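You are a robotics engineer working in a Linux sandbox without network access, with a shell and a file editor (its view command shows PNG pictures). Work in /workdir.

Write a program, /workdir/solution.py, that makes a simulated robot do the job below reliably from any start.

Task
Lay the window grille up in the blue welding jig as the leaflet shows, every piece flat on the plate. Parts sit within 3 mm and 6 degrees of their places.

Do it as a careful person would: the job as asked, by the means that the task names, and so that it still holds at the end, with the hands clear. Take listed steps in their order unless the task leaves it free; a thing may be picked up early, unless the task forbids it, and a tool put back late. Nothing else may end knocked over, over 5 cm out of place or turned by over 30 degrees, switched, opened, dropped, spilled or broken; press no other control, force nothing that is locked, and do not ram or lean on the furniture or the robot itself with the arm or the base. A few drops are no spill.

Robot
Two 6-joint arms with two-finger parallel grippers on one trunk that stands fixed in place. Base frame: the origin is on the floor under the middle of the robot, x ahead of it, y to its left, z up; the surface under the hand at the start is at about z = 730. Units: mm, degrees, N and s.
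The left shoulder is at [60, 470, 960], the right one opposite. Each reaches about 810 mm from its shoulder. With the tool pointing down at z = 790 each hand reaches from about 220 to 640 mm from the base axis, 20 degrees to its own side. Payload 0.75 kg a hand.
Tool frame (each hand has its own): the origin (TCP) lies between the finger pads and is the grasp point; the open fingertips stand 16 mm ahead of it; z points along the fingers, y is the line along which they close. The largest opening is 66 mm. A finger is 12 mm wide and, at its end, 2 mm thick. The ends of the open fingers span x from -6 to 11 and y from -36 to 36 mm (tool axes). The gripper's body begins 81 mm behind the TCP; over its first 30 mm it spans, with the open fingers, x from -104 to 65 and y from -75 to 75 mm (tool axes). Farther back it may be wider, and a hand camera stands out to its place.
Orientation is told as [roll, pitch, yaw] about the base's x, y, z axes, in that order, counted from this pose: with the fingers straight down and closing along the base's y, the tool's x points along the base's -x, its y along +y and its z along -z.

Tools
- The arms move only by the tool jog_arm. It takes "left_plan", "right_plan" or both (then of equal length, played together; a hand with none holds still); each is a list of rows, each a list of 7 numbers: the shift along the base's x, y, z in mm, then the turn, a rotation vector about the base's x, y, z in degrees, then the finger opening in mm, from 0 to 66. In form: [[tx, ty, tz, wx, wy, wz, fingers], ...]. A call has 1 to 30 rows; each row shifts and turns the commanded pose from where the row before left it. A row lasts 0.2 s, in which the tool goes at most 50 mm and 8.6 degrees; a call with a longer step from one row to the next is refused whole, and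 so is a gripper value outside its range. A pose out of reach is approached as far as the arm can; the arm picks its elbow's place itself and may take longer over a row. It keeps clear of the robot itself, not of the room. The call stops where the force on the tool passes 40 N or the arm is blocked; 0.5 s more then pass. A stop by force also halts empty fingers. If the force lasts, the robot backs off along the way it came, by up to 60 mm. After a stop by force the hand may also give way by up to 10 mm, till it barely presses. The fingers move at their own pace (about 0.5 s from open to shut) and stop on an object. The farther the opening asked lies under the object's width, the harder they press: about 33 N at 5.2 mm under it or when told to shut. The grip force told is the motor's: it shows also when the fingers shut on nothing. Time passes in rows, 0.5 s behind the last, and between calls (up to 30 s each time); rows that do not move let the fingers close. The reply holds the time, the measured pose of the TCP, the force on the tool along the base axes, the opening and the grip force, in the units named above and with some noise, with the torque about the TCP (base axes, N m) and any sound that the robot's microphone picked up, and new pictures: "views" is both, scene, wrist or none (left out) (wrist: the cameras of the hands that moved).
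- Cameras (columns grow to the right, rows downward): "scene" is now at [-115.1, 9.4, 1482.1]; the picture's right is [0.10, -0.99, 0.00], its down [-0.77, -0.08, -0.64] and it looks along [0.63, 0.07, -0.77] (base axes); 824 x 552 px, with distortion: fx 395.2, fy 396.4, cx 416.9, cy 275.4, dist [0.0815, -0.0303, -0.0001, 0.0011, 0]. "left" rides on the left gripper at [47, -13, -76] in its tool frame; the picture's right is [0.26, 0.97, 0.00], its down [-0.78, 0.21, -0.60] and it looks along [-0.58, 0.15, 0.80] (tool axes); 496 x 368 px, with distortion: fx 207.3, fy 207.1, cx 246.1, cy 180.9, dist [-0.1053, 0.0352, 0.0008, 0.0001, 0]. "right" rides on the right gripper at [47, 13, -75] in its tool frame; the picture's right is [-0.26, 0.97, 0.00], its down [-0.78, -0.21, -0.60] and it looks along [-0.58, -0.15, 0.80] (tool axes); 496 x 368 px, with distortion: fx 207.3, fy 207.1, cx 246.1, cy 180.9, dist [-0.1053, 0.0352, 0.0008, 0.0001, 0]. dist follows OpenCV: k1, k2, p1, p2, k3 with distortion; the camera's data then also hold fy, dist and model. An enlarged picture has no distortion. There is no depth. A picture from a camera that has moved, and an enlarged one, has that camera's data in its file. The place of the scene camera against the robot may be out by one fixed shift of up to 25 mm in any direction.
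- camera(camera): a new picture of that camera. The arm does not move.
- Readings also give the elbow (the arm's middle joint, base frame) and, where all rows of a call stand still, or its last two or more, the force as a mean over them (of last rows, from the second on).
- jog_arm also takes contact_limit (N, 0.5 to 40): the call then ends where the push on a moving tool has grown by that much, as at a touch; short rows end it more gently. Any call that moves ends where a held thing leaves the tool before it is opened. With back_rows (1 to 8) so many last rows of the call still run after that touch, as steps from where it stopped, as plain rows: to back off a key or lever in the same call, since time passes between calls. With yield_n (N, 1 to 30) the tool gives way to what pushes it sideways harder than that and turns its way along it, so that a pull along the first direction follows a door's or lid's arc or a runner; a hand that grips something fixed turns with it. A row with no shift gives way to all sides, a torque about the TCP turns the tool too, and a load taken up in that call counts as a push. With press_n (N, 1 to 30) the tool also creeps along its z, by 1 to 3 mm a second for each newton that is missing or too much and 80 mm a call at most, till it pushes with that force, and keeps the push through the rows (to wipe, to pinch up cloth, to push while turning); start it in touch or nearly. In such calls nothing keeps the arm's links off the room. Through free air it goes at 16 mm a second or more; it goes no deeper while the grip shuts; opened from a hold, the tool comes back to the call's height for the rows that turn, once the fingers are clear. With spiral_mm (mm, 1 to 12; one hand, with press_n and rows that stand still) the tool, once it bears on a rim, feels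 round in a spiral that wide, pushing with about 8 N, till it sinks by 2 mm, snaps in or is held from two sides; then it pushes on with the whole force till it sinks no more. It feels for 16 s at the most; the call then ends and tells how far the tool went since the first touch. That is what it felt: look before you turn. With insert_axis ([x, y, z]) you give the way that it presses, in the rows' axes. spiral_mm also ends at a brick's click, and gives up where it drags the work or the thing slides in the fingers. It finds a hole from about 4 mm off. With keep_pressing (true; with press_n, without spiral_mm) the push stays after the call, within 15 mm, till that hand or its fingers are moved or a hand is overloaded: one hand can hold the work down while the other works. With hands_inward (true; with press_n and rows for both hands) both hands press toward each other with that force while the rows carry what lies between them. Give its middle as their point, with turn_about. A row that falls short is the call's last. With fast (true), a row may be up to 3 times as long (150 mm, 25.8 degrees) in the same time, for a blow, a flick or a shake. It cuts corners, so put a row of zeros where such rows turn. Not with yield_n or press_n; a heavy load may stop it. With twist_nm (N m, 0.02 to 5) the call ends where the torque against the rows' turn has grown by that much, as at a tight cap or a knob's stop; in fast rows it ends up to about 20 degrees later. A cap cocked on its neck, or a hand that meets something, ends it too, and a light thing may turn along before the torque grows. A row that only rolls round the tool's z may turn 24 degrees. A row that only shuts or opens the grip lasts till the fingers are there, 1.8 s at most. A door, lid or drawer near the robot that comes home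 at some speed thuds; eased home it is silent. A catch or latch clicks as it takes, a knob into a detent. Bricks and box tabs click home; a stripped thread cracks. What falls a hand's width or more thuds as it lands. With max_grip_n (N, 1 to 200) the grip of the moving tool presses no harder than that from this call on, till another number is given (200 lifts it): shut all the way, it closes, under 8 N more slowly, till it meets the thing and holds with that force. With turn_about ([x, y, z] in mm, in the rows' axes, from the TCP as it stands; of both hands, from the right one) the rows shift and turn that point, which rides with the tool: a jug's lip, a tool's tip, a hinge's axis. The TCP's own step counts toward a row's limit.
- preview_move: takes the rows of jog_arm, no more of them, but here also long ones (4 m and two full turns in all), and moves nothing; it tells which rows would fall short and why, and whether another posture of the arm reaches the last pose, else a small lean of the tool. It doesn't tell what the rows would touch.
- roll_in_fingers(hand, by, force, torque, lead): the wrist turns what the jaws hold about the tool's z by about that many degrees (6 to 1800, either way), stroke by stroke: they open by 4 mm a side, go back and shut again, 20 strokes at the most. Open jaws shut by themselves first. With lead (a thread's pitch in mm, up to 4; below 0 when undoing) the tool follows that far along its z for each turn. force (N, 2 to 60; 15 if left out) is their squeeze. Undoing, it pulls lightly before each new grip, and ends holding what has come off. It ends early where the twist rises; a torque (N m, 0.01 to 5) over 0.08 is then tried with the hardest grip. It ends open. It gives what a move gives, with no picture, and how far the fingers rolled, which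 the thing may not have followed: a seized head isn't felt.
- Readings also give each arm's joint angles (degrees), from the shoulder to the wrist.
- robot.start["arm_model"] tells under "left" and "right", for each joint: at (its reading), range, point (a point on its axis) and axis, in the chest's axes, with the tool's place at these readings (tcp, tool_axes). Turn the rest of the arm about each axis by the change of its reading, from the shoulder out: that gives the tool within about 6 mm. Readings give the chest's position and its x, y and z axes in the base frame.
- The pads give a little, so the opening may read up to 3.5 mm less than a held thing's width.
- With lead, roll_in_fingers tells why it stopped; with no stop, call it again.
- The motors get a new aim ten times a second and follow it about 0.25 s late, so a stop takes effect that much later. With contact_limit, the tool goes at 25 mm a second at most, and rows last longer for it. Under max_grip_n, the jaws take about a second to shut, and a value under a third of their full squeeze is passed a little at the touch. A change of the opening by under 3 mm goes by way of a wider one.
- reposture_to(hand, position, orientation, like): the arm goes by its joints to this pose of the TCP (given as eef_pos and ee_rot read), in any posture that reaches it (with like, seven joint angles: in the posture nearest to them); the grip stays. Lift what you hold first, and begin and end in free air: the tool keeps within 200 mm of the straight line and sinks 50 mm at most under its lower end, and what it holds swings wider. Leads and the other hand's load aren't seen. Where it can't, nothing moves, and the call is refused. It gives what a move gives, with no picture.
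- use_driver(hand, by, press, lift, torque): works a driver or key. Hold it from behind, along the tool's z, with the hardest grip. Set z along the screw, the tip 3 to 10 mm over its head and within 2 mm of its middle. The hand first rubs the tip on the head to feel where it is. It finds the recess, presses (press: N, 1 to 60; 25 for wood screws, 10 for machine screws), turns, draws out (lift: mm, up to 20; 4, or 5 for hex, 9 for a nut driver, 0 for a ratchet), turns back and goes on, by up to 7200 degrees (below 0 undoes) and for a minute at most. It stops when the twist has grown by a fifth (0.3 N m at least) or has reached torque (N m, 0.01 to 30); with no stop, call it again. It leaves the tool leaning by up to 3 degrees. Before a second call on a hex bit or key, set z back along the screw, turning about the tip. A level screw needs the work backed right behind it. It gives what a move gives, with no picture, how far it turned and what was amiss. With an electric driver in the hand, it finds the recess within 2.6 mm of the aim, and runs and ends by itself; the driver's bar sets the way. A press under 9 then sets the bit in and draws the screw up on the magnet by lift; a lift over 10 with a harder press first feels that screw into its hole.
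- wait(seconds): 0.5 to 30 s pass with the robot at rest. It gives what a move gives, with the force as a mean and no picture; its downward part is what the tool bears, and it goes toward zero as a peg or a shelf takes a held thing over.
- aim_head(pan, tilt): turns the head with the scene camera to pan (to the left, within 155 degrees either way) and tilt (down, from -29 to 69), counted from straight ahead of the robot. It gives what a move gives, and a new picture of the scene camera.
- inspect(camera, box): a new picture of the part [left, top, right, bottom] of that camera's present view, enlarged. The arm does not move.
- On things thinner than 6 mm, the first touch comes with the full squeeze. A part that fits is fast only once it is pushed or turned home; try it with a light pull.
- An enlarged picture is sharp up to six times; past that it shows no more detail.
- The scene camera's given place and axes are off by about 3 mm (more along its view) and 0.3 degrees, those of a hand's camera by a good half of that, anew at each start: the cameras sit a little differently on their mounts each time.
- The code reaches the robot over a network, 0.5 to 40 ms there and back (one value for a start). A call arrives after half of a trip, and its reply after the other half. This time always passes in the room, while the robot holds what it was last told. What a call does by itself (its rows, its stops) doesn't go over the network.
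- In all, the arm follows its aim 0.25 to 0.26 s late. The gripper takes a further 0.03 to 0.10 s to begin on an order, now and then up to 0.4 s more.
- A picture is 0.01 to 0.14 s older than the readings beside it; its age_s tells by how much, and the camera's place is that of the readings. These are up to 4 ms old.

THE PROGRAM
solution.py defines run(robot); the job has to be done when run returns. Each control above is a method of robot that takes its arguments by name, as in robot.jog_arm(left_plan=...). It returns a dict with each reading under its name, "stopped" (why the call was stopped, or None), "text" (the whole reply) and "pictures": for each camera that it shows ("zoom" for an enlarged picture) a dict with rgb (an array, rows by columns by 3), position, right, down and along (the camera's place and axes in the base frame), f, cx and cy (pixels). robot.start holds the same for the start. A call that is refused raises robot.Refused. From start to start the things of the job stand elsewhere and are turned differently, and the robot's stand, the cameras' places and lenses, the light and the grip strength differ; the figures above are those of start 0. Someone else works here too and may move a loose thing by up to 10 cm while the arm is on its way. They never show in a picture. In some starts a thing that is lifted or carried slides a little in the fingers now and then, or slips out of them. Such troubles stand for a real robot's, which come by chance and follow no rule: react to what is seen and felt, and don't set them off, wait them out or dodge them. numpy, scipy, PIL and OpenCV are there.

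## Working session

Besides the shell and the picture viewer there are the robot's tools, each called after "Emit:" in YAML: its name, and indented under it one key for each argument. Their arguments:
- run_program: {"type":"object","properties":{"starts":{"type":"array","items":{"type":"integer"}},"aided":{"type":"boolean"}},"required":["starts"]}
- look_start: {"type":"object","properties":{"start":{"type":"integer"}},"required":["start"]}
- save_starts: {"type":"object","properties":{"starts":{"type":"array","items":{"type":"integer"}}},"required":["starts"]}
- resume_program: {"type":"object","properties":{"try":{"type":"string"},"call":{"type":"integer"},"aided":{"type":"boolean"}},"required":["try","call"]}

Start 0 reads:
time: 0.0
left_eef_pos: [362.7, 206.6, 988.1]
left_ee_rot: [0.8, 0.9, -0.1]
left_wrist_force: [0.3, -0.2, 0.3]
left_wrist_torque: [0.0, 0.01, -0.01]
left_gripper_width: 66.2
left_grip_force: 0.1
left_joint angles: [41.0, 10.1, 0.0, 90.8, 0.1, 80.3, 40.8]
left_elbow: [141.7, 400.8, 1244.3]
right_eef_pos: [272.9, -93.2, 1075.1]
right_ee_rot: [-1.0, 0.6, 0.3]
right_wrist_force: [-0.3, -0.4, -0.2]
right_wrist_torque: [0.04, -0.01, -0.03]
right_gripper_width: 66.0
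right_grip_force: 0.1
right_joint angles: [60.5, 16.0, 0.0, 65.8, 0.0, 99.4, 60.2]
right_elbow: [131.0, -347.5, 1232.4]
chest position: [-0.1, 0.1, 960.1]
chest axes: [[1.0, 0.0004, 0.0], [-0.0004, 1.0, 0.0], [0.0, 0.0, 1.0]]
head pan, tilt: [5.9, 50.5]
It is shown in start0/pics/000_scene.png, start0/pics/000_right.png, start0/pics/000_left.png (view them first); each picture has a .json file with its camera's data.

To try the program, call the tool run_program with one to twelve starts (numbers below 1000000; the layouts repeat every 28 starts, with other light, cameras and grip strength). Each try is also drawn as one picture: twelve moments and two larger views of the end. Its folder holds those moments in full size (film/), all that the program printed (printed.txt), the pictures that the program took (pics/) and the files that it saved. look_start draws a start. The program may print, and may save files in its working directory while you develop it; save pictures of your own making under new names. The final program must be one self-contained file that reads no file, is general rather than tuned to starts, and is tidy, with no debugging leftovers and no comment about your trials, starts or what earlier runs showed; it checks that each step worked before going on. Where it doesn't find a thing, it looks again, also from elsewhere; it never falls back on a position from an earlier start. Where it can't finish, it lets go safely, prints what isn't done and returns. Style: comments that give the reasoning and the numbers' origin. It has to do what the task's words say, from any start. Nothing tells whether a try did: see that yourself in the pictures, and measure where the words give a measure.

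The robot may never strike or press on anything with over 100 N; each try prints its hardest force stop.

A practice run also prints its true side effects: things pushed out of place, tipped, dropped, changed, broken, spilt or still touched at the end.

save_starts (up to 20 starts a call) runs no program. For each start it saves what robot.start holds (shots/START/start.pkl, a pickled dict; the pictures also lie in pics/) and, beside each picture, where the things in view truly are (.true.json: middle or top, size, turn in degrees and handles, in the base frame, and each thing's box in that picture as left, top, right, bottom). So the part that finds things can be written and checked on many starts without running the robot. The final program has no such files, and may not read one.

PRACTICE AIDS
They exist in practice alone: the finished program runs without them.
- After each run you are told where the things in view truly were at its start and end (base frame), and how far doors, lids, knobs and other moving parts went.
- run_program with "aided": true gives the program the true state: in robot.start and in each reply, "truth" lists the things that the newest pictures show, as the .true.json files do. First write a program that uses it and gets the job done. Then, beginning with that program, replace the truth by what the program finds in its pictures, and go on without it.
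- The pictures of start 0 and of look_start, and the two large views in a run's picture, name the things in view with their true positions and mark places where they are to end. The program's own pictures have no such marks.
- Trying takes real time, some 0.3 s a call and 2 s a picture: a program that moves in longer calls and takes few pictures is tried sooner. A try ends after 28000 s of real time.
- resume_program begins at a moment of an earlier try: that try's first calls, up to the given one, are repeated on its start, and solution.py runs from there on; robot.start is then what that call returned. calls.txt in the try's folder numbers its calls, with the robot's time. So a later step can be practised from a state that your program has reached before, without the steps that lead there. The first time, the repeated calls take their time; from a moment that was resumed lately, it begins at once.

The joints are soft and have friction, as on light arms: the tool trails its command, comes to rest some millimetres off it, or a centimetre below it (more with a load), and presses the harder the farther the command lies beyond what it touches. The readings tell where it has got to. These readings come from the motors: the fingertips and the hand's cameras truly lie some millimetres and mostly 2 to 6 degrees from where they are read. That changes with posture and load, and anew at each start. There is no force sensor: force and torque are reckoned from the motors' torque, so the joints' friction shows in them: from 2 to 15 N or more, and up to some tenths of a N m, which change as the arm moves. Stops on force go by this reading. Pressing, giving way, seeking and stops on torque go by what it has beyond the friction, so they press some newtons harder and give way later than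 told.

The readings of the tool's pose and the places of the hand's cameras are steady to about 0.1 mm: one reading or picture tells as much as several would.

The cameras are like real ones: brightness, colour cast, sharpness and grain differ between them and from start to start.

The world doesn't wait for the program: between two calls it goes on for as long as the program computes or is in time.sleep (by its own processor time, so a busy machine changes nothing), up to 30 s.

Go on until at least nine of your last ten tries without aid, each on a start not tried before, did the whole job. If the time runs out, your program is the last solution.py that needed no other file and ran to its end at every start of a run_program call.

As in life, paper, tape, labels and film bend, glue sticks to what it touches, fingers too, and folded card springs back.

```bash
cd /workdir; ls -laR . | head -50; for f in start0/pics/*.json; do echo $f; cat $f; echo; done; nproc; free -g; python3 -c "import sys,cv2,scipy,numpy;print(sys.version,cv2.__version__,scipy.__version__,numpy.__version__)"
```

```text
.:
total 16
drwxr-xr-x  4 agent agent 4096 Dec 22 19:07 .
drwxr-xr-x 22 root  root  4096 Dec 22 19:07 ..
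drwxr-xr-x  2 agent agent 4096 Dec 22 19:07 pics
drwxr-xr-x  3 agent agent 4096 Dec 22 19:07 start0

./pics:
total 8
drwxr-xr-x 2 agent agent 4096 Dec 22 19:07 .
drwxr-xr-x 4 agent agent 4096 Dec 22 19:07 ..

./start0:
total 12
drwxr-xr-x 3 agent agent 4096 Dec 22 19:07 .
drwxr-xr-x 4 agent agent 4096 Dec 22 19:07 ..
drwxr-xr-x 2 agent agent 4096 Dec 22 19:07 pics

./start0/pics:
total 1052
drwxr-xr-x 2 agent agent   4096 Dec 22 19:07 .
drwxr-xr-x 3 agent agent   4096 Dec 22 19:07 ..
-rw-r--r-- 1 agent agent    273 Jan  1  1970 000_left.json
-rw-r--r-- 1 agent agent 243172 Jan  1  1970 000_left.png
-rw-r--r-- 1 agent agent    274 Jan  1  1970 000_right.json
-rw-r--r-- 1 agent agent 248831 Jan  1  1970 000_right.png
-rw-r--r-- 1 agent agent    273 Jan  1  1970 000_scene.json
-rw-r--r-- 1 agent agent 557559 Jan  1  1970 000_scene.png
start0/pics/000_left.json
{"position": [317.2, 191.6, 1064.8], "right": [-0.2541, 0.967, 0.0166], "down": [0.7853, 0.1962, 0.5871], "along": [0.5645, 0.1622, -0.8093], "f": 207.3, "cx": 246.1, "cy": 180.9, "fy": 207.1, "dist": [-0.1053, 0.0352, 0.0008, 0.0001, 0], "model": "radial", "age_s": 0.021}
start0/pics/000_right.json
{"position": [226.1, -79.7, 1150.7], "right": [0.2507, 0.9679, -0.0207], "down": [0.7822, -0.19, 0.5934], "along": [0.5704, -0.1649, -0.8047], "f": 207.3, "cx": 246.1, "cy": 180.9, "fy": 207.1, "dist": [-0.1053, 0.0352, 0.0008, 0.0001, 0], "model": "radial", "age_s": 0.045}
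start0/pics/000_scene.json
{"position": [-115.1, 9.4, 1482.1], "right": [0.103, -0.9947, 0.0], "down": [-0.7678, -0.0795, -0.6357], "along": [0.6323, 0.0655, -0.7719], "f": 395.2, "cx": 416.9, "cy": 275.4, "fy": 396.4, "dist": [0.0815, -0.0303, -0.0001, 0.0011, 0], "model": "radial", "age_s": 0.042}
2
               total        used        free      shared  buff/cache   available
Mem:               3           0           3           0           0           3
Swap:              0           0           0
3.13.15 (main, Aug  5 2026, 12:25:43) [GCC 15.3.0] 4.12.0 1.16.1 2.3.5
```

View /workdir/start0/pics/000_scene.png

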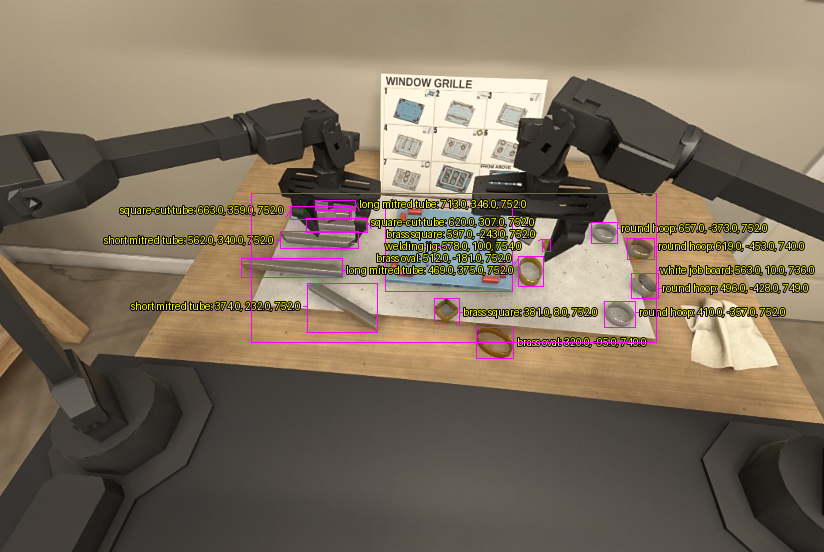

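View /workdir/start0/pics/000_right.png

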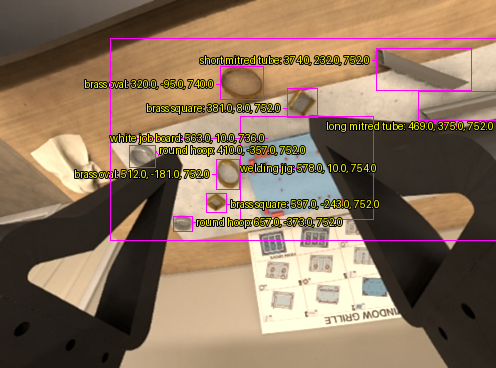

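View /workdir/start0/pics/000_left.png

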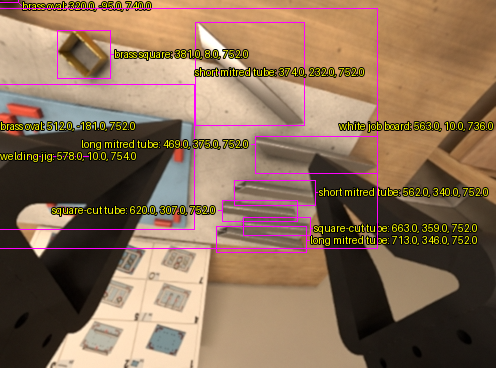

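Emit:
save_starts:
  starts: [0,1,2,3,4,5,6,7,8,9,10,11,12,13]

```text
shots/0: start.pkl, pics/000_scene.true.json, pics/000_right.true.json, pics/000_left.true.json
shots/1: start.pkl, pics/000_scene.true.json, pics/000_right.true.json, pics/000_left.true.json
shots/2: start.pkl, pics/000_scene.true.json, pics/000_right.true.json, pics/000_left.true.json
shots/3: start.pkl, pics/000_scene.true.json, pics/000_right.true.json, pics/000_left.true.json
shots/4: start.pkl, pics/000_scene.true.json, pics/000_right.true.json, pics/000_left.true.json
shots/5: start.pkl, pics/000_scene.true.json, pics/000_right.true.json, pics/000_left.true.json
shots/6: start.pkl, pics/000_scene.true.json, pics/000_right.true.json, pics/000_left.true.json
shots/7: start.pkl, pics/000_scene.true.json, pics/000_right.true.json, pics/000_left.true.json
shots/8: start.pkl, pics/000_scene.true.json, pics/000_right.true.json, pics/000_left.true.json
shots/9: start.pkl, pics/000_scene.true.json, pics/000_right.true.json, pics/000_left.true.json
shots/10: start.pkl, pics/000_scene.true.json, pics/000_right.true.json, pics/000_left.true.json
shots/11: start.pkl, pics/000_scene.true.json, pics/000_right.true.json, pics/000_left.true.json
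shots/12: start.pkl, pics/000_scene.true.json, pics/000_right.true.json, pics/000_left.true.json
shots/13: start.pkl, pics/000_scene.true.json, pics/000_right.true.json, pics/000_left.true.json
```

Emit:
look_start:
  start: 1

```text
time: 0.0
left_eef_pos: [343.1, 84.5, 1020.8]
left_ee_rot: [1.0, 0.8, -0.1]
left_wrist_force: [0.8, -0.9, 0.9]
left_wrist_torque: [0.03, 0.07, 0.02]
left_gripper_width: 65.9
left_grip_force: 0.0
left_joint angles: [53.7, 25.6, 0.0, 61.4, 0.0, 94.3, 53.5]
left_elbow: [167.9, 323.1, 1206.4]
right_eef_pos: [345.1, -235.3, 1029.3]
right_ee_rot: [-0.7, 0.8, 0.1]
right_wrist_force: [-0.9, 0.8, 0.1]
right_wrist_torque: [-0.04, -0.02, -0.04]
right_gripper_width: 66.0
right_grip_force: 0.1
right_joint angles: [39.5, 2.8, 0.0, 92.5, 0.0, 85.8, 39.3]
right_elbow: [116.7, -422.6, 1258.3]
chest position: [-0.1, 0.1, 960.0]
chest axes: [[1.0, 0.0004, 0.0], [-0.0004, 1.0, 0.0], [0.0, 0.0, 1.0]]
head pan, tilt: [-15.0, 44.5]
pictures: runs/002_start1/pics/000_scene.png, runs/002_start1/pics/000_right.png, runs/002_start1/pics/000_left.png
```

```bash
cd /workdir; ls shots/0 shots/0/pics; cat shots/0/pics/000_scene.true.json; echo; python3 -c "
import pickle
d=pickle.load(open('shots/0/start.pkl','rb'))
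for k,v in d.items():
    if k=='pictures':
        for c,p in v.items(): print(c,{a:(b if a!='rgb' else b.shape) for a,b in p.items()})
    else: print(k,repr(v))
"
```

```text
shots/0:
pics
start.pkl

shots/0/pics:
000_left.json
000_left.png
000_left.true.json
000_right.json
000_right.png
000_right.true.json
000_scene.json
000_scene.png
000_scene.true.json
{"time_s": 0.0, "things": [{"name": "welding jig", "centre": [578.0, 10.0, 754.0], "size": [290.0, 250.0, 24.0], "yaw": -90.0, "tilt": 0, "foot_top_z": [742.0, 766.0], "box": [385, 207, 512, 291]}, {"name": "long mitred tube", "centre": [713.0, 346.0, 752.0], "size": [238.0, 20.0, 20.0], "yaw": -98.0, "tilt": 0, "foot_top_z": [742.0, 762.0], "box": [315, 200, 355, 210]}, {"name": "long mitred tube", "centre": [469.0, 375.0, 752.0], "size": [238.0, 20.0, 20.0], "yaw": 89.0, "tilt": 0, "foot_top_z": [742.0, 762.0], "box": [241, 258, 342, 277]}, {"name": "short mitred tube", "centre": [562.0, 340.0, 752.0], "size": [197.0, 20.0, 20.0], "yaw": -91.0, "tilt": 0, "foot_top_z": [742.0, 762.0], "box": [280, 231, 358, 248]}, {"name": "short mitred tube", "centre": [374.0, 232.0, 752.0], "size": [197.0, 20.0, 20.0], "yaw": 61.0, "tilt": 0, "foot_top_z": [742.0, 762.0], "box": [307, 283, 377, 332]}, {"name": "square-cut tube", "centre": [620.0, 307.0, 752.0], "size": [157.0, 20.0, 20.0], "yaw": -90.0, "tilt": 0, "foot_top_z": [742.0, 762.0], "box": [306, 218, 367, 232]}, {"name": "square-cut tube", "centre": [663.0, 359.0, 752.0], "size": [157.0, 20.0, 20.0], "yaw": -89.0, "tilt": 0, "foot_top_z": [742.0, 762.0], "box": [290, 206, 351, 219]}, {"name": "round hoop", "centre": [410.0, -357.0, 752.0], "size": [52.0, 52.0, 20.0], "yaw": -23.0, "tilt": 0, "foot_top_z": [742.0, 762.0], "box": [604, 301, 635, 327]}, {"name": "round hoop",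 "centre": [657.0, -373.0, 752.0], "size": [52.0, 52.0, 20.0], "yaw": 86.0, "tilt": 0, "foot_top_z": [742.0, 762.0], "box": [591, 222, 617, 243]}, {"name": "round hoop", "centre": [496.0, -428.0, 749.0], "size": [52.0, 52.0, 20.0], "yaw": -14.0, "tilt": 24, "foot_top_z": [727.0, 772.0], "box": [631, 273, 658, 298]}, {"name": "round hoop", "centre": [619.0, -453.0, 740.0], "size": [52.0, 52.0, 20.0], "yaw": -22.0, "tilt": 0, "foot_top_z": [730.0, 750.0], "box": [627, 238, 654, 259]}, {"name": "brass square", "centre": [381.0, 8.0, 752.0], "size": [38.0, 38.0, 20.0], "yaw": -133.0, "tilt": 0, "foot_top_z": [742.0, 762.0], "box": [434, 298, 459, 323]}, {"name": "brass square", "centre": [597.0, -243.0, 752.0], "size": [38.0, 38.0, 20.0], "yaw": 115.0, "tilt": 0, "foot_top_z": [742.0, 762.0], "box": [542, 239, 550, 251]}, {"name": "brass oval", "centre": [320.0, -95.0, 740.0], "size": [52.0, 78.0, 20.0], "yaw": -29.0, "tilt": 0, "foot_top_z": [730.0, 750.0], "box": [476, 327, 513, 358]}, {"name": "brass oval", "centre": [512.0, -181.0, 752.0], "size": [52.0, 78.0, 20.0], "yaw": 86.0, "tilt": 0, "foot_top_z": [742.0, 762.0], "box": [518, 256, 543, 286]}, {"name": "white job board", "centre": [563.0, 10.0, 736.0], "size": [860.0, 400.0, 12.0], "yaw": -90.0, "tilt": 0, "foot_top_z": [730.0, 742.0], "box": [251, 193, 656, 342]}]}
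stopped None
text 'time: 0.0\nleft_eef_pos: [362.7, 206.6, 988.1]\nleft_ee_rot: [0.8, 0.9, -0.1]\nleft_wrist_force: [0.3, -0.2, 0.3]\nleft_wrist_torque: [0.0, 0.01, -0.01]\nleft_gripper_width: 66.2\nleft_grip_force: 0.1\nleft_joint angles: [41.0, 10.1, 0.0, 90.8, 0.1, 80.3, 40.8]\nleft_elbow: [141.7, 400.8, 1244.3]\nright_eef_pos: [272.9, -93.2, 1075.1]\nright_ee_rot: [-1.0, 0.6, 0.3]\nright_wrist_force: [-0.3, -0.4, -0.2]\nright_wrist_torque: [0.04, -0.01, -0.03]\nright_gripper_width: 66.0\nright_grip_force: 0.1\nright_joint angles: [60.5, 16.0, 0.0, 65.8, 0.0, 99.4, 60.2]\nright_elbow: [131.0, -347.5, 1232.4]\nchest position: [-0.1, 0.1, 960.1]\nchest axes: [[1.0, 0.0004, 0.0], [-0.0004, 1.0, 0.0], [0.0, 0.0, 1.0]]\nhead pan, tilt: [5.9, 50.5]'
time 0.0
left_eef_pos [362.7, 206.6, 988.1]
left_ee_rot [0.8, 0.9, -0.1]
left_wrist_force [0.3, -0.2, 0.3]
left_wrist_torque [0.0, 0.01, -0.01]
left_gripper_width 66.2
left_grip_force 0.1
left_joint angles [41.0, 10.1, 0.0, 90.8, 0.1, 80.3, 40.8]
left_elbow [141.7, 400.8, 1244.3]
right_eef_pos [272.9, -93.2, 1075.1]
right_ee_rot [-1.0, 0.6, 0.3]
right_wrist_force [-0.3, -0.4, -0.2]
right_wrist_torque [0.04, -0.01, -0.03]
right_gripper_width 66.0
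right_grip_force 0.1
right_joint angles [60.5, 16.0, 0.0, 65.8, 0.0, 99.4, 60.2]
right_elbow [131.0, -347.5, 1232.4]
chest position [-0.1, 0.1, 960.1]
chest axes [[1.0, 0.0004, 0.0], [-0.0004, 1.0, 0.0], [0.0, 0.0, 1.0]]
head pan, tilt [5.9, 50.5]
scene {'position': array([-115.1,    9.4, 1482.1]), 'right': array([ 0.103 , -0.9947,  0.    ]), 'down': array([-0.7678, -0.0795, -0.6357]), 'along': array([ 0.6323,  0.0655, -0.7719]), 'f': 395.2, 'cx': 416.9, 'cy': 275.4, 'fy': 396.4, 'dist': array([ 0.0815, -0.0303, -0.0001,  0.0011,  0.    ]), 'model': 'radial', 'age_s': 0.042, 'rgb': (552, 824, 3)}
right {'position': array([ 226.1,  -79.7, 1150.7]), 'right': array([ 0.2507,  0.9679, -0.0207]), 'down': array([ 0.7822, -0.19  ,  0.5934]), 'along': array([ 0.5704, -0.1649, -0.8047]), 'f': 207.3, 'cx': 246.1, 'cy': 180.9, 'fy': 207.1, 'dist': array([-1.053e-01,  3.520e-02,  8.000e-04,  1.000e-04,  0.000e+00]), 'model': 'radial', 'age_s': 0.045, 'rgb': (368, 496, 3)}
left {'position': array([ 317.2,  191.6, 1064.8]), 'right': array([-0.2541,  0.967 ,  0.0166]), 'down': array([0.7853, 0.1962, 0.5871]), 'along': array([ 0.5645,  0.1622, -0.8093]), 'f': 207.3, 'cx': 246.1, 'cy': 180.9, 'fy': 207.1, 'dist': array([-1.053e-01,  3.520e-02,  8.000e-04,  1.000e-04,  0.000e+00]), 'model': 'radial', 'age_s': 0.021, 'rgb': (368, 496, 3)}
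arm_model {'left': {'at': [41.0, 10.13, 0.0, 90.82, 0.05, 80.31, 40.8], 'range': [[-175.0, 175.0], [-104.0, 70.0], [0.0, 0.0], [2.0, 178.0], [-175.0, 175.0], [-105.0, 126.0], [-175.0, 175.0]], 'point': [[60.0, 470.0, -48.0], [60.0, 470.0, 0.0], [60.0, 470.0, 0.0], [144.1, 396.9, 284.8], [292.3, 268.1, 246.8], [366.4, 203.7, 227.8], [364.5, 205.1, 123.1]], 'axis': [[0.0, 0.0, -1.0], [0.6561, 0.7547, 0.0], [0.0, 0.0, 0.0], [0.6561, 0.7547, 0.0], [-0.7409, 0.6441, 0.19], [0.656, 0.7548, -0.0009], [0.0173, -0.0139, 0.9998]], 'slides': [False, False, False, False, False, False, False], 'tcp': [363.0, 206.4, 28.1], 'tool_axes': [[-0.9999, 0.0025, 0.0165], [0.0028, 0.9999, 0.0138], [-0.0165, 0.0139, -0.9998]]}, 'right': {'at': [60.52, 15.99, 0.0, 65.82, 0.02, 99.39, 60.19], 'range': [[-175.0, 175.0], [-104.0, 70.0], [0.0, 0.0], [2.0, 178.0], [-175.0, 175.0], [-105.0, 126.0], [-175.0, 175.0]], 'point': [[60.0, -470.0, -48.1], [60.0, -470.0, 0.0], [60.0, -470.0, 0.0], [128.9, -348.2, 272.0], [226.3, -175.9, 300.5], [275.0, -89.7, 314.7], [273.9, -91.6, 210.0]], 'axis': [[0.0, 0.0, 1.0], [-0.8705, 0.4922, 0.0], [0.0, 0.0, 0.0], [-0.8705, 0.4922, 0.0], [0.4872, 0.8616, 0.1424], [-0.8705, 0.4921, 0.0003], [-0.0105, -0.0181, -0.9998]], 'slides': [False, False, False, False, False, False, False], 'tcp': [273.0, -93.3, 115.0], 'tool_axes': [[-0.9999, -0.0049, 0.0098], [-0.0051, 0.9998, -0.0181], [-0.0098, -0.0181, -0.9998]]}}
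```

View /workdir/runs/002_start1/pics/000_scene.png

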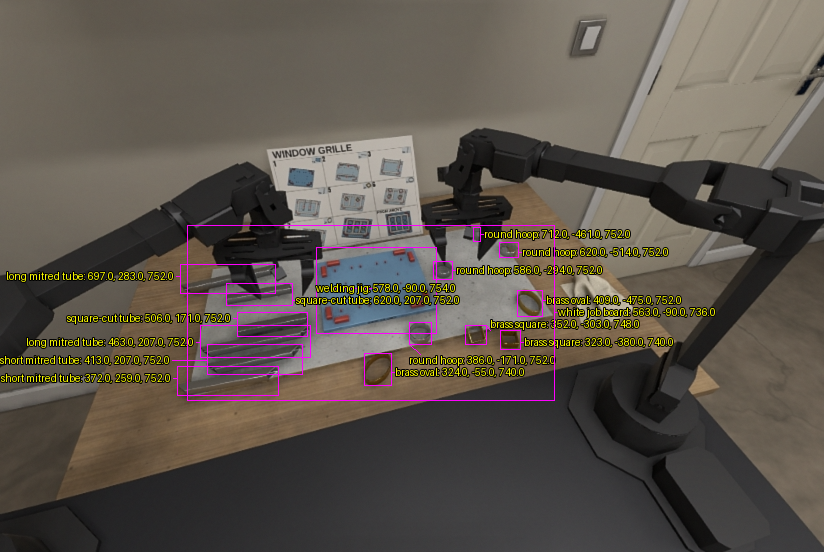

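Emit:
save_starts:
  starts: [14,15,16,17,18,19,20,21,22,23,24,25,26,27]

```text
shots/14: start.pkl, pics/000_scene.true.json, pics/000_right.true.json, pics/000_left.true.json
shots/15: start.pkl, pics/000_scene.true.json, pics/000_right.true.json, pics/000_left.true.json
shots/16: start.pkl, pics/000_scene.true.json, pics/000_right.true.json, pics/000_left.true.json
shots/17: start.pkl, pics/000_scene.true.json, pics/000_right.true.json, pics/000_left.true.json
shots/18: start.pkl, pics/000_scene.true.json, pics/000_right.true.json, pics/000_left.true.json
shots/19: start.pkl, pics/000_scene.true.json, pics/000_right.true.json, pics/000_left.true.json
shots/20: start.pkl, pics/000_scene.true.json, pics/000_right.true.json, pics/000_left.true.json
shots/21: start.pkl, pics/000_scene.true.json, pics/000_right.true.json, pics/000_left.true.json
shots/22: start.pkl, pics/000_scene.true.json, pics/000_right.true.json, pics/000_left.true.json
shots/23: start.pkl, pics/000_scene.true.json, pics/000_right.true.json, pics/000_left.true.json
shots/24: start.pkl, pics/000_scene.true.json, pics/000_right.true.json, pics/000_left.true.json
shots/25: start.pkl, pics/000_scene.true.json, pics/000_right.true.json, pics/000_left.true.json
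shots/26: start.pkl, pics/000_scene.true.json, pics/000_right.true.json, pics/000_left.true.json
shots/27: start.pkl, pics/000_scene.true.json, pics/000_right.true.json, pics/000_left.true.json
```

```bash
cd /workdir; python3 -c "
import json,pickle
for s in range(14):
    T={}
    for c in ['scene','left','right']:
        for t in json.load(open(f'shots/{s}/pics/000_{c}.true.json'))['things']:
            T[(t['name'],tuple(t['centre']))]=t
    d=pickle.load(open(f'shots/{s}/start.pkl','rb'))
    print('==',s,d['left_eef_pos'],d['right_eef_pos'],d['head pan, tilt'],d['chest position'])
    for k,t in sorted(T.items()):
        print('  ',t['name'],t['centre'],t['size'],t['yaw'],t['tilt'])
"
```

```text
== 0 [362.7, 206.6, 988.1] [272.9, -93.2, 1075.1] [5.9, 50.5] [-0.1, 0.1, 960.1]
   brass oval [320.0, -95.0, 740.0] [52.0, 78.0, 20.0] -29.0 0
   brass oval [512.0, -181.0, 752.0] [52.0, 78.0, 20.0] 86.0 0
   brass square [381.0, 8.0, 752.0] [38.0, 38.0, 20.0] -133.0 0
   brass square [597.0, -243.0, 752.0] [38.0, 38.0, 20.0] 115.0 0
   long mitred tube [469.0, 375.0, 752.0] [238.0, 20.0, 20.0] 89.0 0
   long mitred tube [713.0, 346.0, 752.0] [238.0, 20.0, 20.0] -98.0 0
   round hoop [410.0, -357.0, 752.0] [52.0, 52.0, 20.0] -23.0 0
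   round hoop [496.0, -428.0, 749.0] [52.0, 52.0, 20.0] -14.0 24
   round hoop [619.0, -453.0, 740.0] [52.0, 52.0, 20.0] -22.0 0
   round hoop [657.0, -373.0, 752.0] [52.0, 52.0, 20.0] 86.0 0
   short mitred tube [374.0, 232.0, 752.0] [197.0, 20.0, 20.0] 61.0 0
   short mitred tube [562.0, 340.0, 752.0] [197.0, 20.0, 20.0] -91.0 0
   square-cut tube [620.0, 307.0, 752.0] [157.0, 20.0, 20.0] -90.0 0
   square-cut tube [663.0, 359.0, 752.0] [157.0, 20.0, 20.0] -89.0 0
   welding jig [578.0, 10.0, 754.0] [290.0, 250.0, 24.0] -90.0 0
   white job board [563.0, 10.0, 736.0] [860.0, 400.0, 12.0] -90.0 0
== 1 [343.1, 84.5, 1020.8] [345.1, -235.3, 1029.3] [-15.0, 44.5] [-0.1, 0.1, 960.0]
   brass oval [324.0, -55.0, 740.0] [52.0, 78.0, 20.0] -135.0 0
   brass oval [409.0, -475.0, 752.0] [52.0, 78.0, 20.0] -91.0 0
   brass square [323.0, -380.0, 740.0] [38.0, 38.0, 20.0] 74.0 0
   brass square [352.0, -303.0, 748.0] [38.0, 38.0, 20.0] 179.0 27
   long mitred tube [463.0, 207.0, 752.0] [238.0, 20.0, 20.0] -90.0 0
   long mitred tube [697.0, 283.0, 752.0] [238.0, 20.0, 20.0] -84.0 0
   round hoop [386.0, -171.0, 752.0] [52.0, 52.0, 20.0] 137.0 0
   round hoop [586.0, -294.0, 752.0] [52.0, 52.0, 20.0] -179.0 0
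   round hoop [620.0, -514.0, 752.0] [52.0, 52.0, 20.0] -5.0 0
   round hoop [712.0, -461.0, 752.0] [52.0, 52.0, 20.0] 162.0 0
   short mitred tube [372.0, 259.0, 752.0] [197.0, 20.0, 20.0] -93.0 0
   short mitred tube [413.0, 207.0, 752.0] [197.0, 20.0, 20.0] -90.0 0
   square-cut tube [506.0, 171.0, 752.0] [157.0, 20.0, 20.0] 90.0 0
   square-cut tube [620.0, 207.0, 752.0] [157.0, 20.0, 20.0] -90.0 0
   welding jig [578.0, -90.0, 754.0] [290.0, 250.0, 24.0] -90.0 0
   white job board [563.0, -90.0, 736.0] [860.0, 400.0, 12.0] -90.0 0
== 2 [375.5, 183.5, 989.3] [315.1, -159.7, 1061.6] [4.6, 46.6] [-0.1, 0.1, 959.9]
   brass oval [323.0, 33.0, 740.0] [52.0, 78.0, 20.0] 79.0 0
   brass oval [623.0, -226.0, 752.0] [52.0, 78.0, 20.0] 46.0 0
   brass square [464.0, -364.0, 752.0] [38.0, 38.0, 20.0] 109.0 0
   brass square [591.0, -364.0, 752.0] [38.0, 38.0, 20.0] -170.0 0
   long mitred tube [330.0, 243.0, 747.0] [238.0, 20.0, 20.0] 73.0 9
   long mitred tube [673.0, 307.0, 752.0] [238.0, 20.0, 20.0] -90.0 0
   round hoop [378.0, -225.0, 752.0] [52.0, 52.0, 20.0] 136.0 0
   round hoop [526.0, -296.0, 752.0] [52.0, 52.0, 20.0] -103.0 0
   round hoop [607.0, -455.0, 740.0] [52.0, 52.0, 20.0] -161.0 0
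   round hoop [721.0, -300.0, 752.0] [52.0, 52.0, 20.0] -71.0 0
   short mitred tube [425.0, 280.0, 752.0] [197.0, 20.0, 20.0] -92.0 0
   short mitred tube [568.0, 307.0, 752.0] [197.0, 20.0, 20.0] -90.0 0
   square-cut tube [476.0, 319.0, 752.0] [157.0, 20.0, 20.0] 85.0 0
   square-cut tube [729.0, 253.0, 752.0] [157.0, 20.0, 20.0] 101.0 0
   welding jig [578.0, 10.0, 754.0] [290.0, 250.0, 24.0] -90.0 0
   white job board [563.0, 10.0, 736.0] [860.0, 400.0, 12.0] -90.0 0
== 3 [360.4, 211.9, 1039.8] [330.7, -123.4, 982.3] [3.8, 54.4] [-0.1, -0.2, 960.0]
   brass oval [389.0, 29.0, 752.0] [52.0, 78.0, 20.0] 57.0 0
   brass oval [513.0, -148.0, 752.0] [52.0, 78.0, 20.0] 112.0 0
   brass square [351.0, -298.0, 748.0] [38.0, 38.0, 20.0] -80.0 24
   brass square [471.0, -237.0, 752.0] [38.0, 38.0, 20.0] -167.0 0
   long mitred tube [327.0, 349.0, 746.0] [238.0, 20.0, 20.0] -72.0 9
   long mitred tube [673.0, 357.0, 752.0] [238.0, 20.0, 20.0] -90.0 0
   round hoop [350.0, -92.0, 748.0] [52.0, 52.0, 20.0] 127.0 20
   round hoop [431.0, -333.0, 752.0] [52.0, 52.0, 20.0] -72.0 0
   round hoop [621.0, -401.0, 740.0] [52.0, 52.0, 20.0] 125.0 0
   round hoop [718.0, -264.0, 752.0] [52.0, 52.0, 20.0] -4.0 0
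   short mitred tube [493.0, 312.0, 752.0] [197.0, 20.0, 20.0] -169.0 0
   short mitred tube [560.0, 455.0, 752.0] [197.0, 20.0, 20.0] 93.0 0
   square-cut tube [483.0, 446.0, 752.0] [157.0, 20.0, 20.0] 109.0 0
   square-cut tube [614.0, 440.0, 752.0] [157.0, 20.0, 20.0] 94.0 0
   welding jig [578.0, 60.0, 754.0] [290.0, 250.0, 24.0] -90.0 0
   white job board [563.0, 60.0, 736.0] [860.0, 400.0, 12.0] -90.0 0
== 4 [340.0, 96.4, 1042.0] [358.8, -213.1, 1045.0] [-7.5, 48.5] [-0.1, 0.0, 960.1]
   brass oval [382.0, -194.0, 752.0] [52.0, 78.0, 20.0] 123.0 0
   brass oval [695.0, -436.0, 752.0] [52.0, 78.0, 20.0] 100.0 0
   brass square [352.0, -428.0, 748.0] [38.0, 38.0, 20.0] 62.0 21
   brass square [369.0, -93.0, 752.0] [38.0, 38.0, 20.0] -20.0 0
   long mitred tube [463.0, 207.0, 752.0] [238.0, 20.0, 20.0] -90.0 0
   long mitred tube [673.0, 207.0, 752.0] [238.0, 20.0, 20.0] -90.0 0
   round hoop [346.0, -356.0, 747.0] [52.0, 52.0, 20.0] 98.0 17
   round hoop [450.0, -338.0, 752.0] [52.0, 52.0, 20.0] 155.0 0
   round hoop [612.0, -527.0, 750.0] [52.0, 52.0, 20.0] -113.0 26
   round hoop [762.0, -342.0, 752.0] [52.0, 52.0, 20.0] 90.0 0
   short mitred tube [336.0, 179.0, 749.0] [197.0, 20.0, 20.0] 35.0 6
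   short mitred tube [566.0, 235.0, 752.0] [197.0, 20.0, 20.0] -97.0 0
   square-cut tube [515.0, 207.0, 752.0] [157.0, 20.0, 20.0] -90.0 0
   square-cut tube [724.0, 196.0, 752.0] [157.0, 20.0, 20.0] 90.0 0
   welding jig [578.0, -90.0, 754.0] [290.0, 250.0, 24.0] -90.0 0
   white job board [563.0, -90.0, 736.0] [860.0, 400.0, 12.0] -90.0 0
== 5 [333.3, 115.9, 1041.3] [322.9, -143.6, 1016.3] [-9.3, 51.5] [-0.0, -0.1, 960.0]
   brass oval [384.0, -94.0, 752.0] [52.0, 78.0, 20.0] 141.0 0
   brass oval [629.0, -223.0, 752.0] [52.0, 78.0, 20.0] -27.0 0
   brass square [394.0, -355.0, 752.0] [38.0, 38.0, 20.0] -144.0 0
   brass square [437.0, -271.0, 752.0] [38.0, 38.0, 20.0] 118.0 0
   long mitred tube [463.0, 307.0, 752.0] [238.0, 20.0, 20.0] -90.0 0
   long mitred tube [734.0, 261.0, 752.0] [238.0, 20.0, 20.0] -93.0 0
   round hoop [337.0, -268.0, 740.0] [52.0, 52.0, 20.0] 8.0 0
   round hoop [531.0, -350.0, 752.0] [52.0, 52.0, 20.0] 42.0 0
   round hoop [627.0, -462.0, 740.0] [52.0, 52.0, 20.0] -85.0 0
   round hoop [748.0, -309.0, 752.0] [52.0, 52.0, 20.0] -37.0 0
   short mitred tube [335.0, 123.0, 740.0] [197.0, 20.0, 20.0] 86.0 90
   short mitred tube [568.0, 307.0, 752.0] [197.0, 20.0, 20.0] -90.0 0
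   square-cut tube [342.0, 325.0, 749.0] [157.0, 20.0, 20.0] 30.0 7
   square-cut tube [631.0, 352.0, 752.0] [157.0, 20.0, 20.0] -70.0 0
   welding jig [578.0, 10.0, 754.0] [290.0, 250.0, 24.0] -90.0 0
   white job board [563.0, 10.0, 736.0] [860.0, 400.0, 12.0] -90.0 0
== 6 [330.7, 125.5, 1022.2] [373.5, -185.0, 983.3] [7.6, 49.4] [0.2, -0.0, 959.8]
   brass oval [314.0, -162.0, 740.0] [52.0, 78.0, 20.0] -5.0 0
   brass oval [743.0, -372.0, 752.0] [52.0, 78.0, 20.0] -163.0 0
   brass square [415.0, -384.0, 752.0] [38.0, 38.0, 20.0] -7.0 0
   brass square [534.0, -432.0, 752.0] [38.0, 38.0, 20.0] -130.0 0
   long mitred tube [463.0, 257.0, 752.0] [238.0, 20.0, 20.0] -90.0 0
   long mitred tube [735.0, 322.0, 752.0] [238.0, 20.0, 20.0] 125.0 0
   round hoop [335.0, -368.0, 740.0] [52.0, 52.0, 20.0] 172.0 0
   round hoop [351.0, -260.0, 748.0] [52.0, 52.0, 20.0] -125.0 21
   round hoop [622.0, -253.0, 752.0] [52.0, 52.0, 20.0] -104.0 0
   round hoop [624.0, -484.0, 748.0] [52.0, 52.0, 20.0] -36.0 19
   short mitred tube [345.0, 146.0, 750.0] [197.0, 20.0, 20.0] -155.0 7
   short mitred tube [568.0, 257.0, 752.0] [197.0, 20.0, 20.0] -90.0 0
   square-cut tube [414.0, 356.0, 752.0] [157.0, 20.0, 20.0] -81.0 0
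   square-cut tube [622.0, 307.0, 752.0] [157.0, 20.0, 20.0] -88.0 0
   welding jig [578.0, -40.0, 754.0] [290.0, 250.0, 24.0] -90.0 0
   white job board [563.0, -40.0, 736.0] [860.0, 400.0, 12.0] -90.0 0
== 7 [391.4, 143.4, 973.8] [323.1, -143.0, 1034.0] [5.7, 55.4] [-0.1, 0.0, 960.0]
   brass oval [401.0, -279.0, 752.0] [52.0, 78.0, 20.0] 79.0 0
   brass oval [699.0, -359.0, 752.0] [52.0, 78.0, 20.0] 66.0 0
   brass square [391.0, -183.0, 752.0] [38.0, 38.0, 20.0] -1.0 0
   brass square [545.0, -306.0, 752.0] [38.0, 38.0, 20.0] -7.0 0
   long mitred tube [345.0, 366.0, 748.0] [238.0, 20.0, 20.0] 77.0 13
   long mitred tube [771.0, 306.0, 751.0] [238.0, 20.0, 20.0] -170.0 6
   round hoop [331.0, -51.0, 740.0] [52.0, 52.0, 20.0] 32.0 0
   round hoop [427.0, -381.0, 752.0] [52.0, 52.0, 20.0] -88.0 0
   round hoop [498.0, -186.0, 752.0] [52.0, 52.0, 20.0] -93.0 0
   round hoop [650.0, -182.0, 752.0] [52.0, 52.0, 20.0] -66.0 0
   short mitred tube [408.0, -14.0, 752.0] [197.0, 20.0, 20.0] -98.0 0
   short mitred tube [555.0, 189.0, 752.0] [197.0, 20.0, 20.0] 177.0 0
   square-cut tube [499.0, 326.0, 752.0] [157.0, 20.0, 20.0] -104.0 0
   square-cut tube [620.0, 307.0, 752.0] [157.0, 20.0, 20.0] -90.0 0
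   welding jig [578.0, 10.0, 754.0] [290.0, 250.0, 24.0] -90.0 0
   white job board [563.0, 10.0, 736.0] [860.0, 400.0, 12.0] -90.0 0
== 8 [269.2, 106.1, 1062.0] [338.1, -100.1, 1028.8] [-3.3, 49.4] [0.0, 0.1, 960.0]
   brass oval [349.0, 80.0, 749.0] [52.0, 78.0, 20.0] -70.0 14
   brass oval [554.0, -283.0, 752.0] [52.0, 78.0, 20.0] 49.0 0
   brass square [351.0, -208.0, 748.0] [38.0, 38.0, 20.0] 83.0 23
   brass square [627.0, -176.0, 752.0] [38.0, 38.0, 20.0] 5.0 0
   long mitred tube [658.0, 364.0, 752.0] [238.0, 20.0, 20.0] -92.0 0
   long mitred tube [720.0, 340.0, 752.0] [238.0, 20.0, 20.0] -96.0 0
   round hoop [512.0, -185.0, 752.0] [52.0, 52.0, 20.0] -24.0 0
   round hoop [524.0, -429.0, 749.0] [52.0, 52.0, 20.0] 129.0 23
   round hoop [633.0, -463.0, 740.0] [52.0, 52.0, 20.0] -37.0 0
   round hoop [694.0, -371.0, 752.0] [52.0, 52.0, 20.0] -167.0 0
   short mitred tube [476.0, 300.0, 752.0] [197.0, 20.0, 20.0] 63.0 0
   short mitred tube [560.0, 390.0, 752.0] [197.0, 20.0, 20.0] -90.0 0
   square-cut tube [331.0, 240.0, 740.0] [157.0, 20.0, 20.0] 94.0 90
   square-cut tube [610.0, 367.0, 752.0] [157.0, 20.0, 20.0] 86.0 0
   welding jig [563.0, 24.0, 754.0] [290.0, 250.0, 24.0] -2.0 0
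   white job board [563.0, 10.0, 736.0] [860.0, 400.0, 12.0] -90.0 0
== 9 [388.9, 247.1, 1019.6] [272.6, -95.2, 1071.1] [14.4, 42.3] [-0.1, -0.1, 960.0]
   brass oval [327.0, -23.0, 740.0] [52.0, 78.0, 20.0] -124.0 0
   brass oval [592.0, -337.0, 752.0] [52.0, 78.0, 20.0] 34.0 0
   brass square [384.0, -308.0, 752.0] [38.0, 38.0, 20.0] -60.0 0
   brass square [450.0, -230.0, 752.0] [38.0, 38.0, 20.0] 17.0 0
   long mitred tube [305.0, 334.0, 740.0] [238.0, 20.0, 20.0] -108.0 90
   long mitred tube [659.0, 376.0, 752.0] [238.0, 20.0, 20.0] 88.0 0
   round hoop [381.0, 86.0, 752.0] [52.0, 52.0, 20.0] -12.0 0
   round hoop [384.0, -118.0, 752.0] [52.0, 52.0, 20.0] -133.0 0
   round hoop [454.0, -365.0, 752.0] [52.0, 52.0, 20.0] -171.0 0
   round hoop [675.0, -128.0, 752.0] [52.0, 52.0, 20.0] 101.0 0
   short mitred tube [413.0, 357.0, 752.0] [197.0, 20.0, 20.0] -90.0 0
   short mitred tube [568.0, 357.0, 752.0] [197.0, 20.0, 20.0] -90.0 0
   square-cut tube [459.0, 424.0, 752.0] [157.0, 20.0, 20.0] -97.0 0
   square-cut tube [515.0, 357.0, 752.0] [157.0, 20.0, 20.0] -90.0 0
   welding jig [578.0, 60.0, 754.0] [290.0, 250.0, 24.0] -90.0 0
   white job board [563.0, 60.0, 736.0] [860.0, 400.0, 12.0] -90.0 0
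== 10 [380.8, 171.2, 978.5] [375.2, -183.1, 1003.2] [6.9, 53.0] [-0.1, 0.1, 960.0]
   brass oval [351.0, -300.0, 749.0] [52.0, 78.0, 20.0] -125.0 16
   brass oval [405.0, -72.0, 752.0] [52.0, 78.0, 20.0] 173.0 0
   brass square [716.0, -256.0, 752.0] [38.0, 38.0, 20.0] -3.0 0
   brass square [723.0, -357.0, 752.0] [38.0, 38.0, 20.0] -127.0 0
   long mitred tube [347.0, 236.0, 740.0] [238.0, 20.0, 20.0] 91.0 0
   long mitred tube [727.0, 323.0, 752.0] [238.0, 20.0, 20.0] -75.0 0
   round hoop [335.0, -194.0, 740.0] [52.0, 52.0, 20.0] 53.0 0
   round hoop [535.0, -495.0, 746.0] [52.0, 52.0, 20.0] 87.0 14
   round hoop [541.0, -328.0, 752.0] [52.0, 52.0, 20.0] 74.0 0
   round hoop [626.0, -477.0, 750.0] [52.0, 52.0, 20.0] 116.0 26
   short mitred tube [413.0, 257.0, 752.0] [197.0, 20.0, 20.0] -90.0 0
   short mitred tube [568.0, 257.0, 752.0] [197.0, 20.0, 20.0] -90.0 0
   square-cut tube [493.0, 301.0, 752.0] [157.0, 20.0, 20.0] -119.0 0
   square-cut tube [620.0, 257.0, 752.0] [157.0, 20.0, 20.0] -90.0 0
   welding jig [578.0, -40.0, 754.0] [290.0, 250.0, 24.0] -90.0 0
   white job board [563.0, -40.0, 736.0] [860.0, 400.0, 12.0] -90.0 0
== 11 [416.2, 208.0, 982.0] [338.0, -101.3, 1002.7] [-6.3, 53.4] [-0.2, -0.1, 960.1]
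   brass oval [348.0, -147.0, 749.0] [52.0, 78.0, 20.0] 94.0 13
   brass oval [447.0, -370.0, 752.0] [52.0, 78.0, 20.0] -12.0 0
   brass square [327.0, -234.0, 740.0] [38.0, 38.0, 20.0] -50.0 0
   brass square [394.0, -22.0, 752.0] [38.0, 38.0, 20.0] -14.0 0
   long mitred tube [463.0, 307.0, 752.0] [238.0, 20.0, 20.0] -90.0 0
   long mitred tube [728.0, 370.0, 752.0] [238.0, 20.0, 20.0] -108.0 0
   round hoop [418.0, -263.0, 752.0] [52.0, 52.0, 20.0] 66.0 0
   round hoop [575.0, -329.0, 752.0] [52.0, 52.0, 20.0] 139.0 0
   round hoop [605.0, -237.0, 752.0] [52.0, 52.0, 20.0] -22.0 0
   round hoop [699.0, -258.0, 752.0] [52.0, 52.0, 20.0] 91.0 0
   short mitred tube [349.0, 259.0, 750.0] [197.0, 20.0, 20.0] -50.0 10
   short mitred tube [568.0, 307.0, 752.0] [197.0, 20.0, 20.0] -90.0 0
   square-cut tube [515.0, 307.0, 752.0] [157.0, 20.0, 20.0] -90.0 0
   square-cut tube [636.0, 303.0, 752.0] [157.0, 20.0, 20.0] 101.0 0
   welding jig [578.0, 10.0, 754.0] [290.0, 250.0, 24.0] -90.0 0
   white job board [563.0, 10.0, 736.0] [860.0, 400.0, 12.0] -90.0 0
== 12 [351.8, 226.3, 1025.0] [356.3, -678.7, 1033.0] [-7.7, 53.1] [-0.1, -0.1, 960.1]
   brass oval [409.0, -336.0, 752.0] [52.0, 78.0, 20.0] -150.0 0
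   brass oval [758.0, -292.0, 752.0] [52.0, 78.0, 20.0] 134.0 0
   brass square [414.0, -52.0, 752.0] [38.0, 38.0, 20.0] -24.0 0
   brass square [670.0, -349.0, 752.0] [38.0, 38.0, 20.0] 99.0 0Traceback (most recent call last):
  File "<string>", line 11, in <module>
    print('  ',t['name'],t['centre'],t['size'],t['yaw'],t['tilt'])
                                     ~^^^^^^^^
KeyError: 'size'
```

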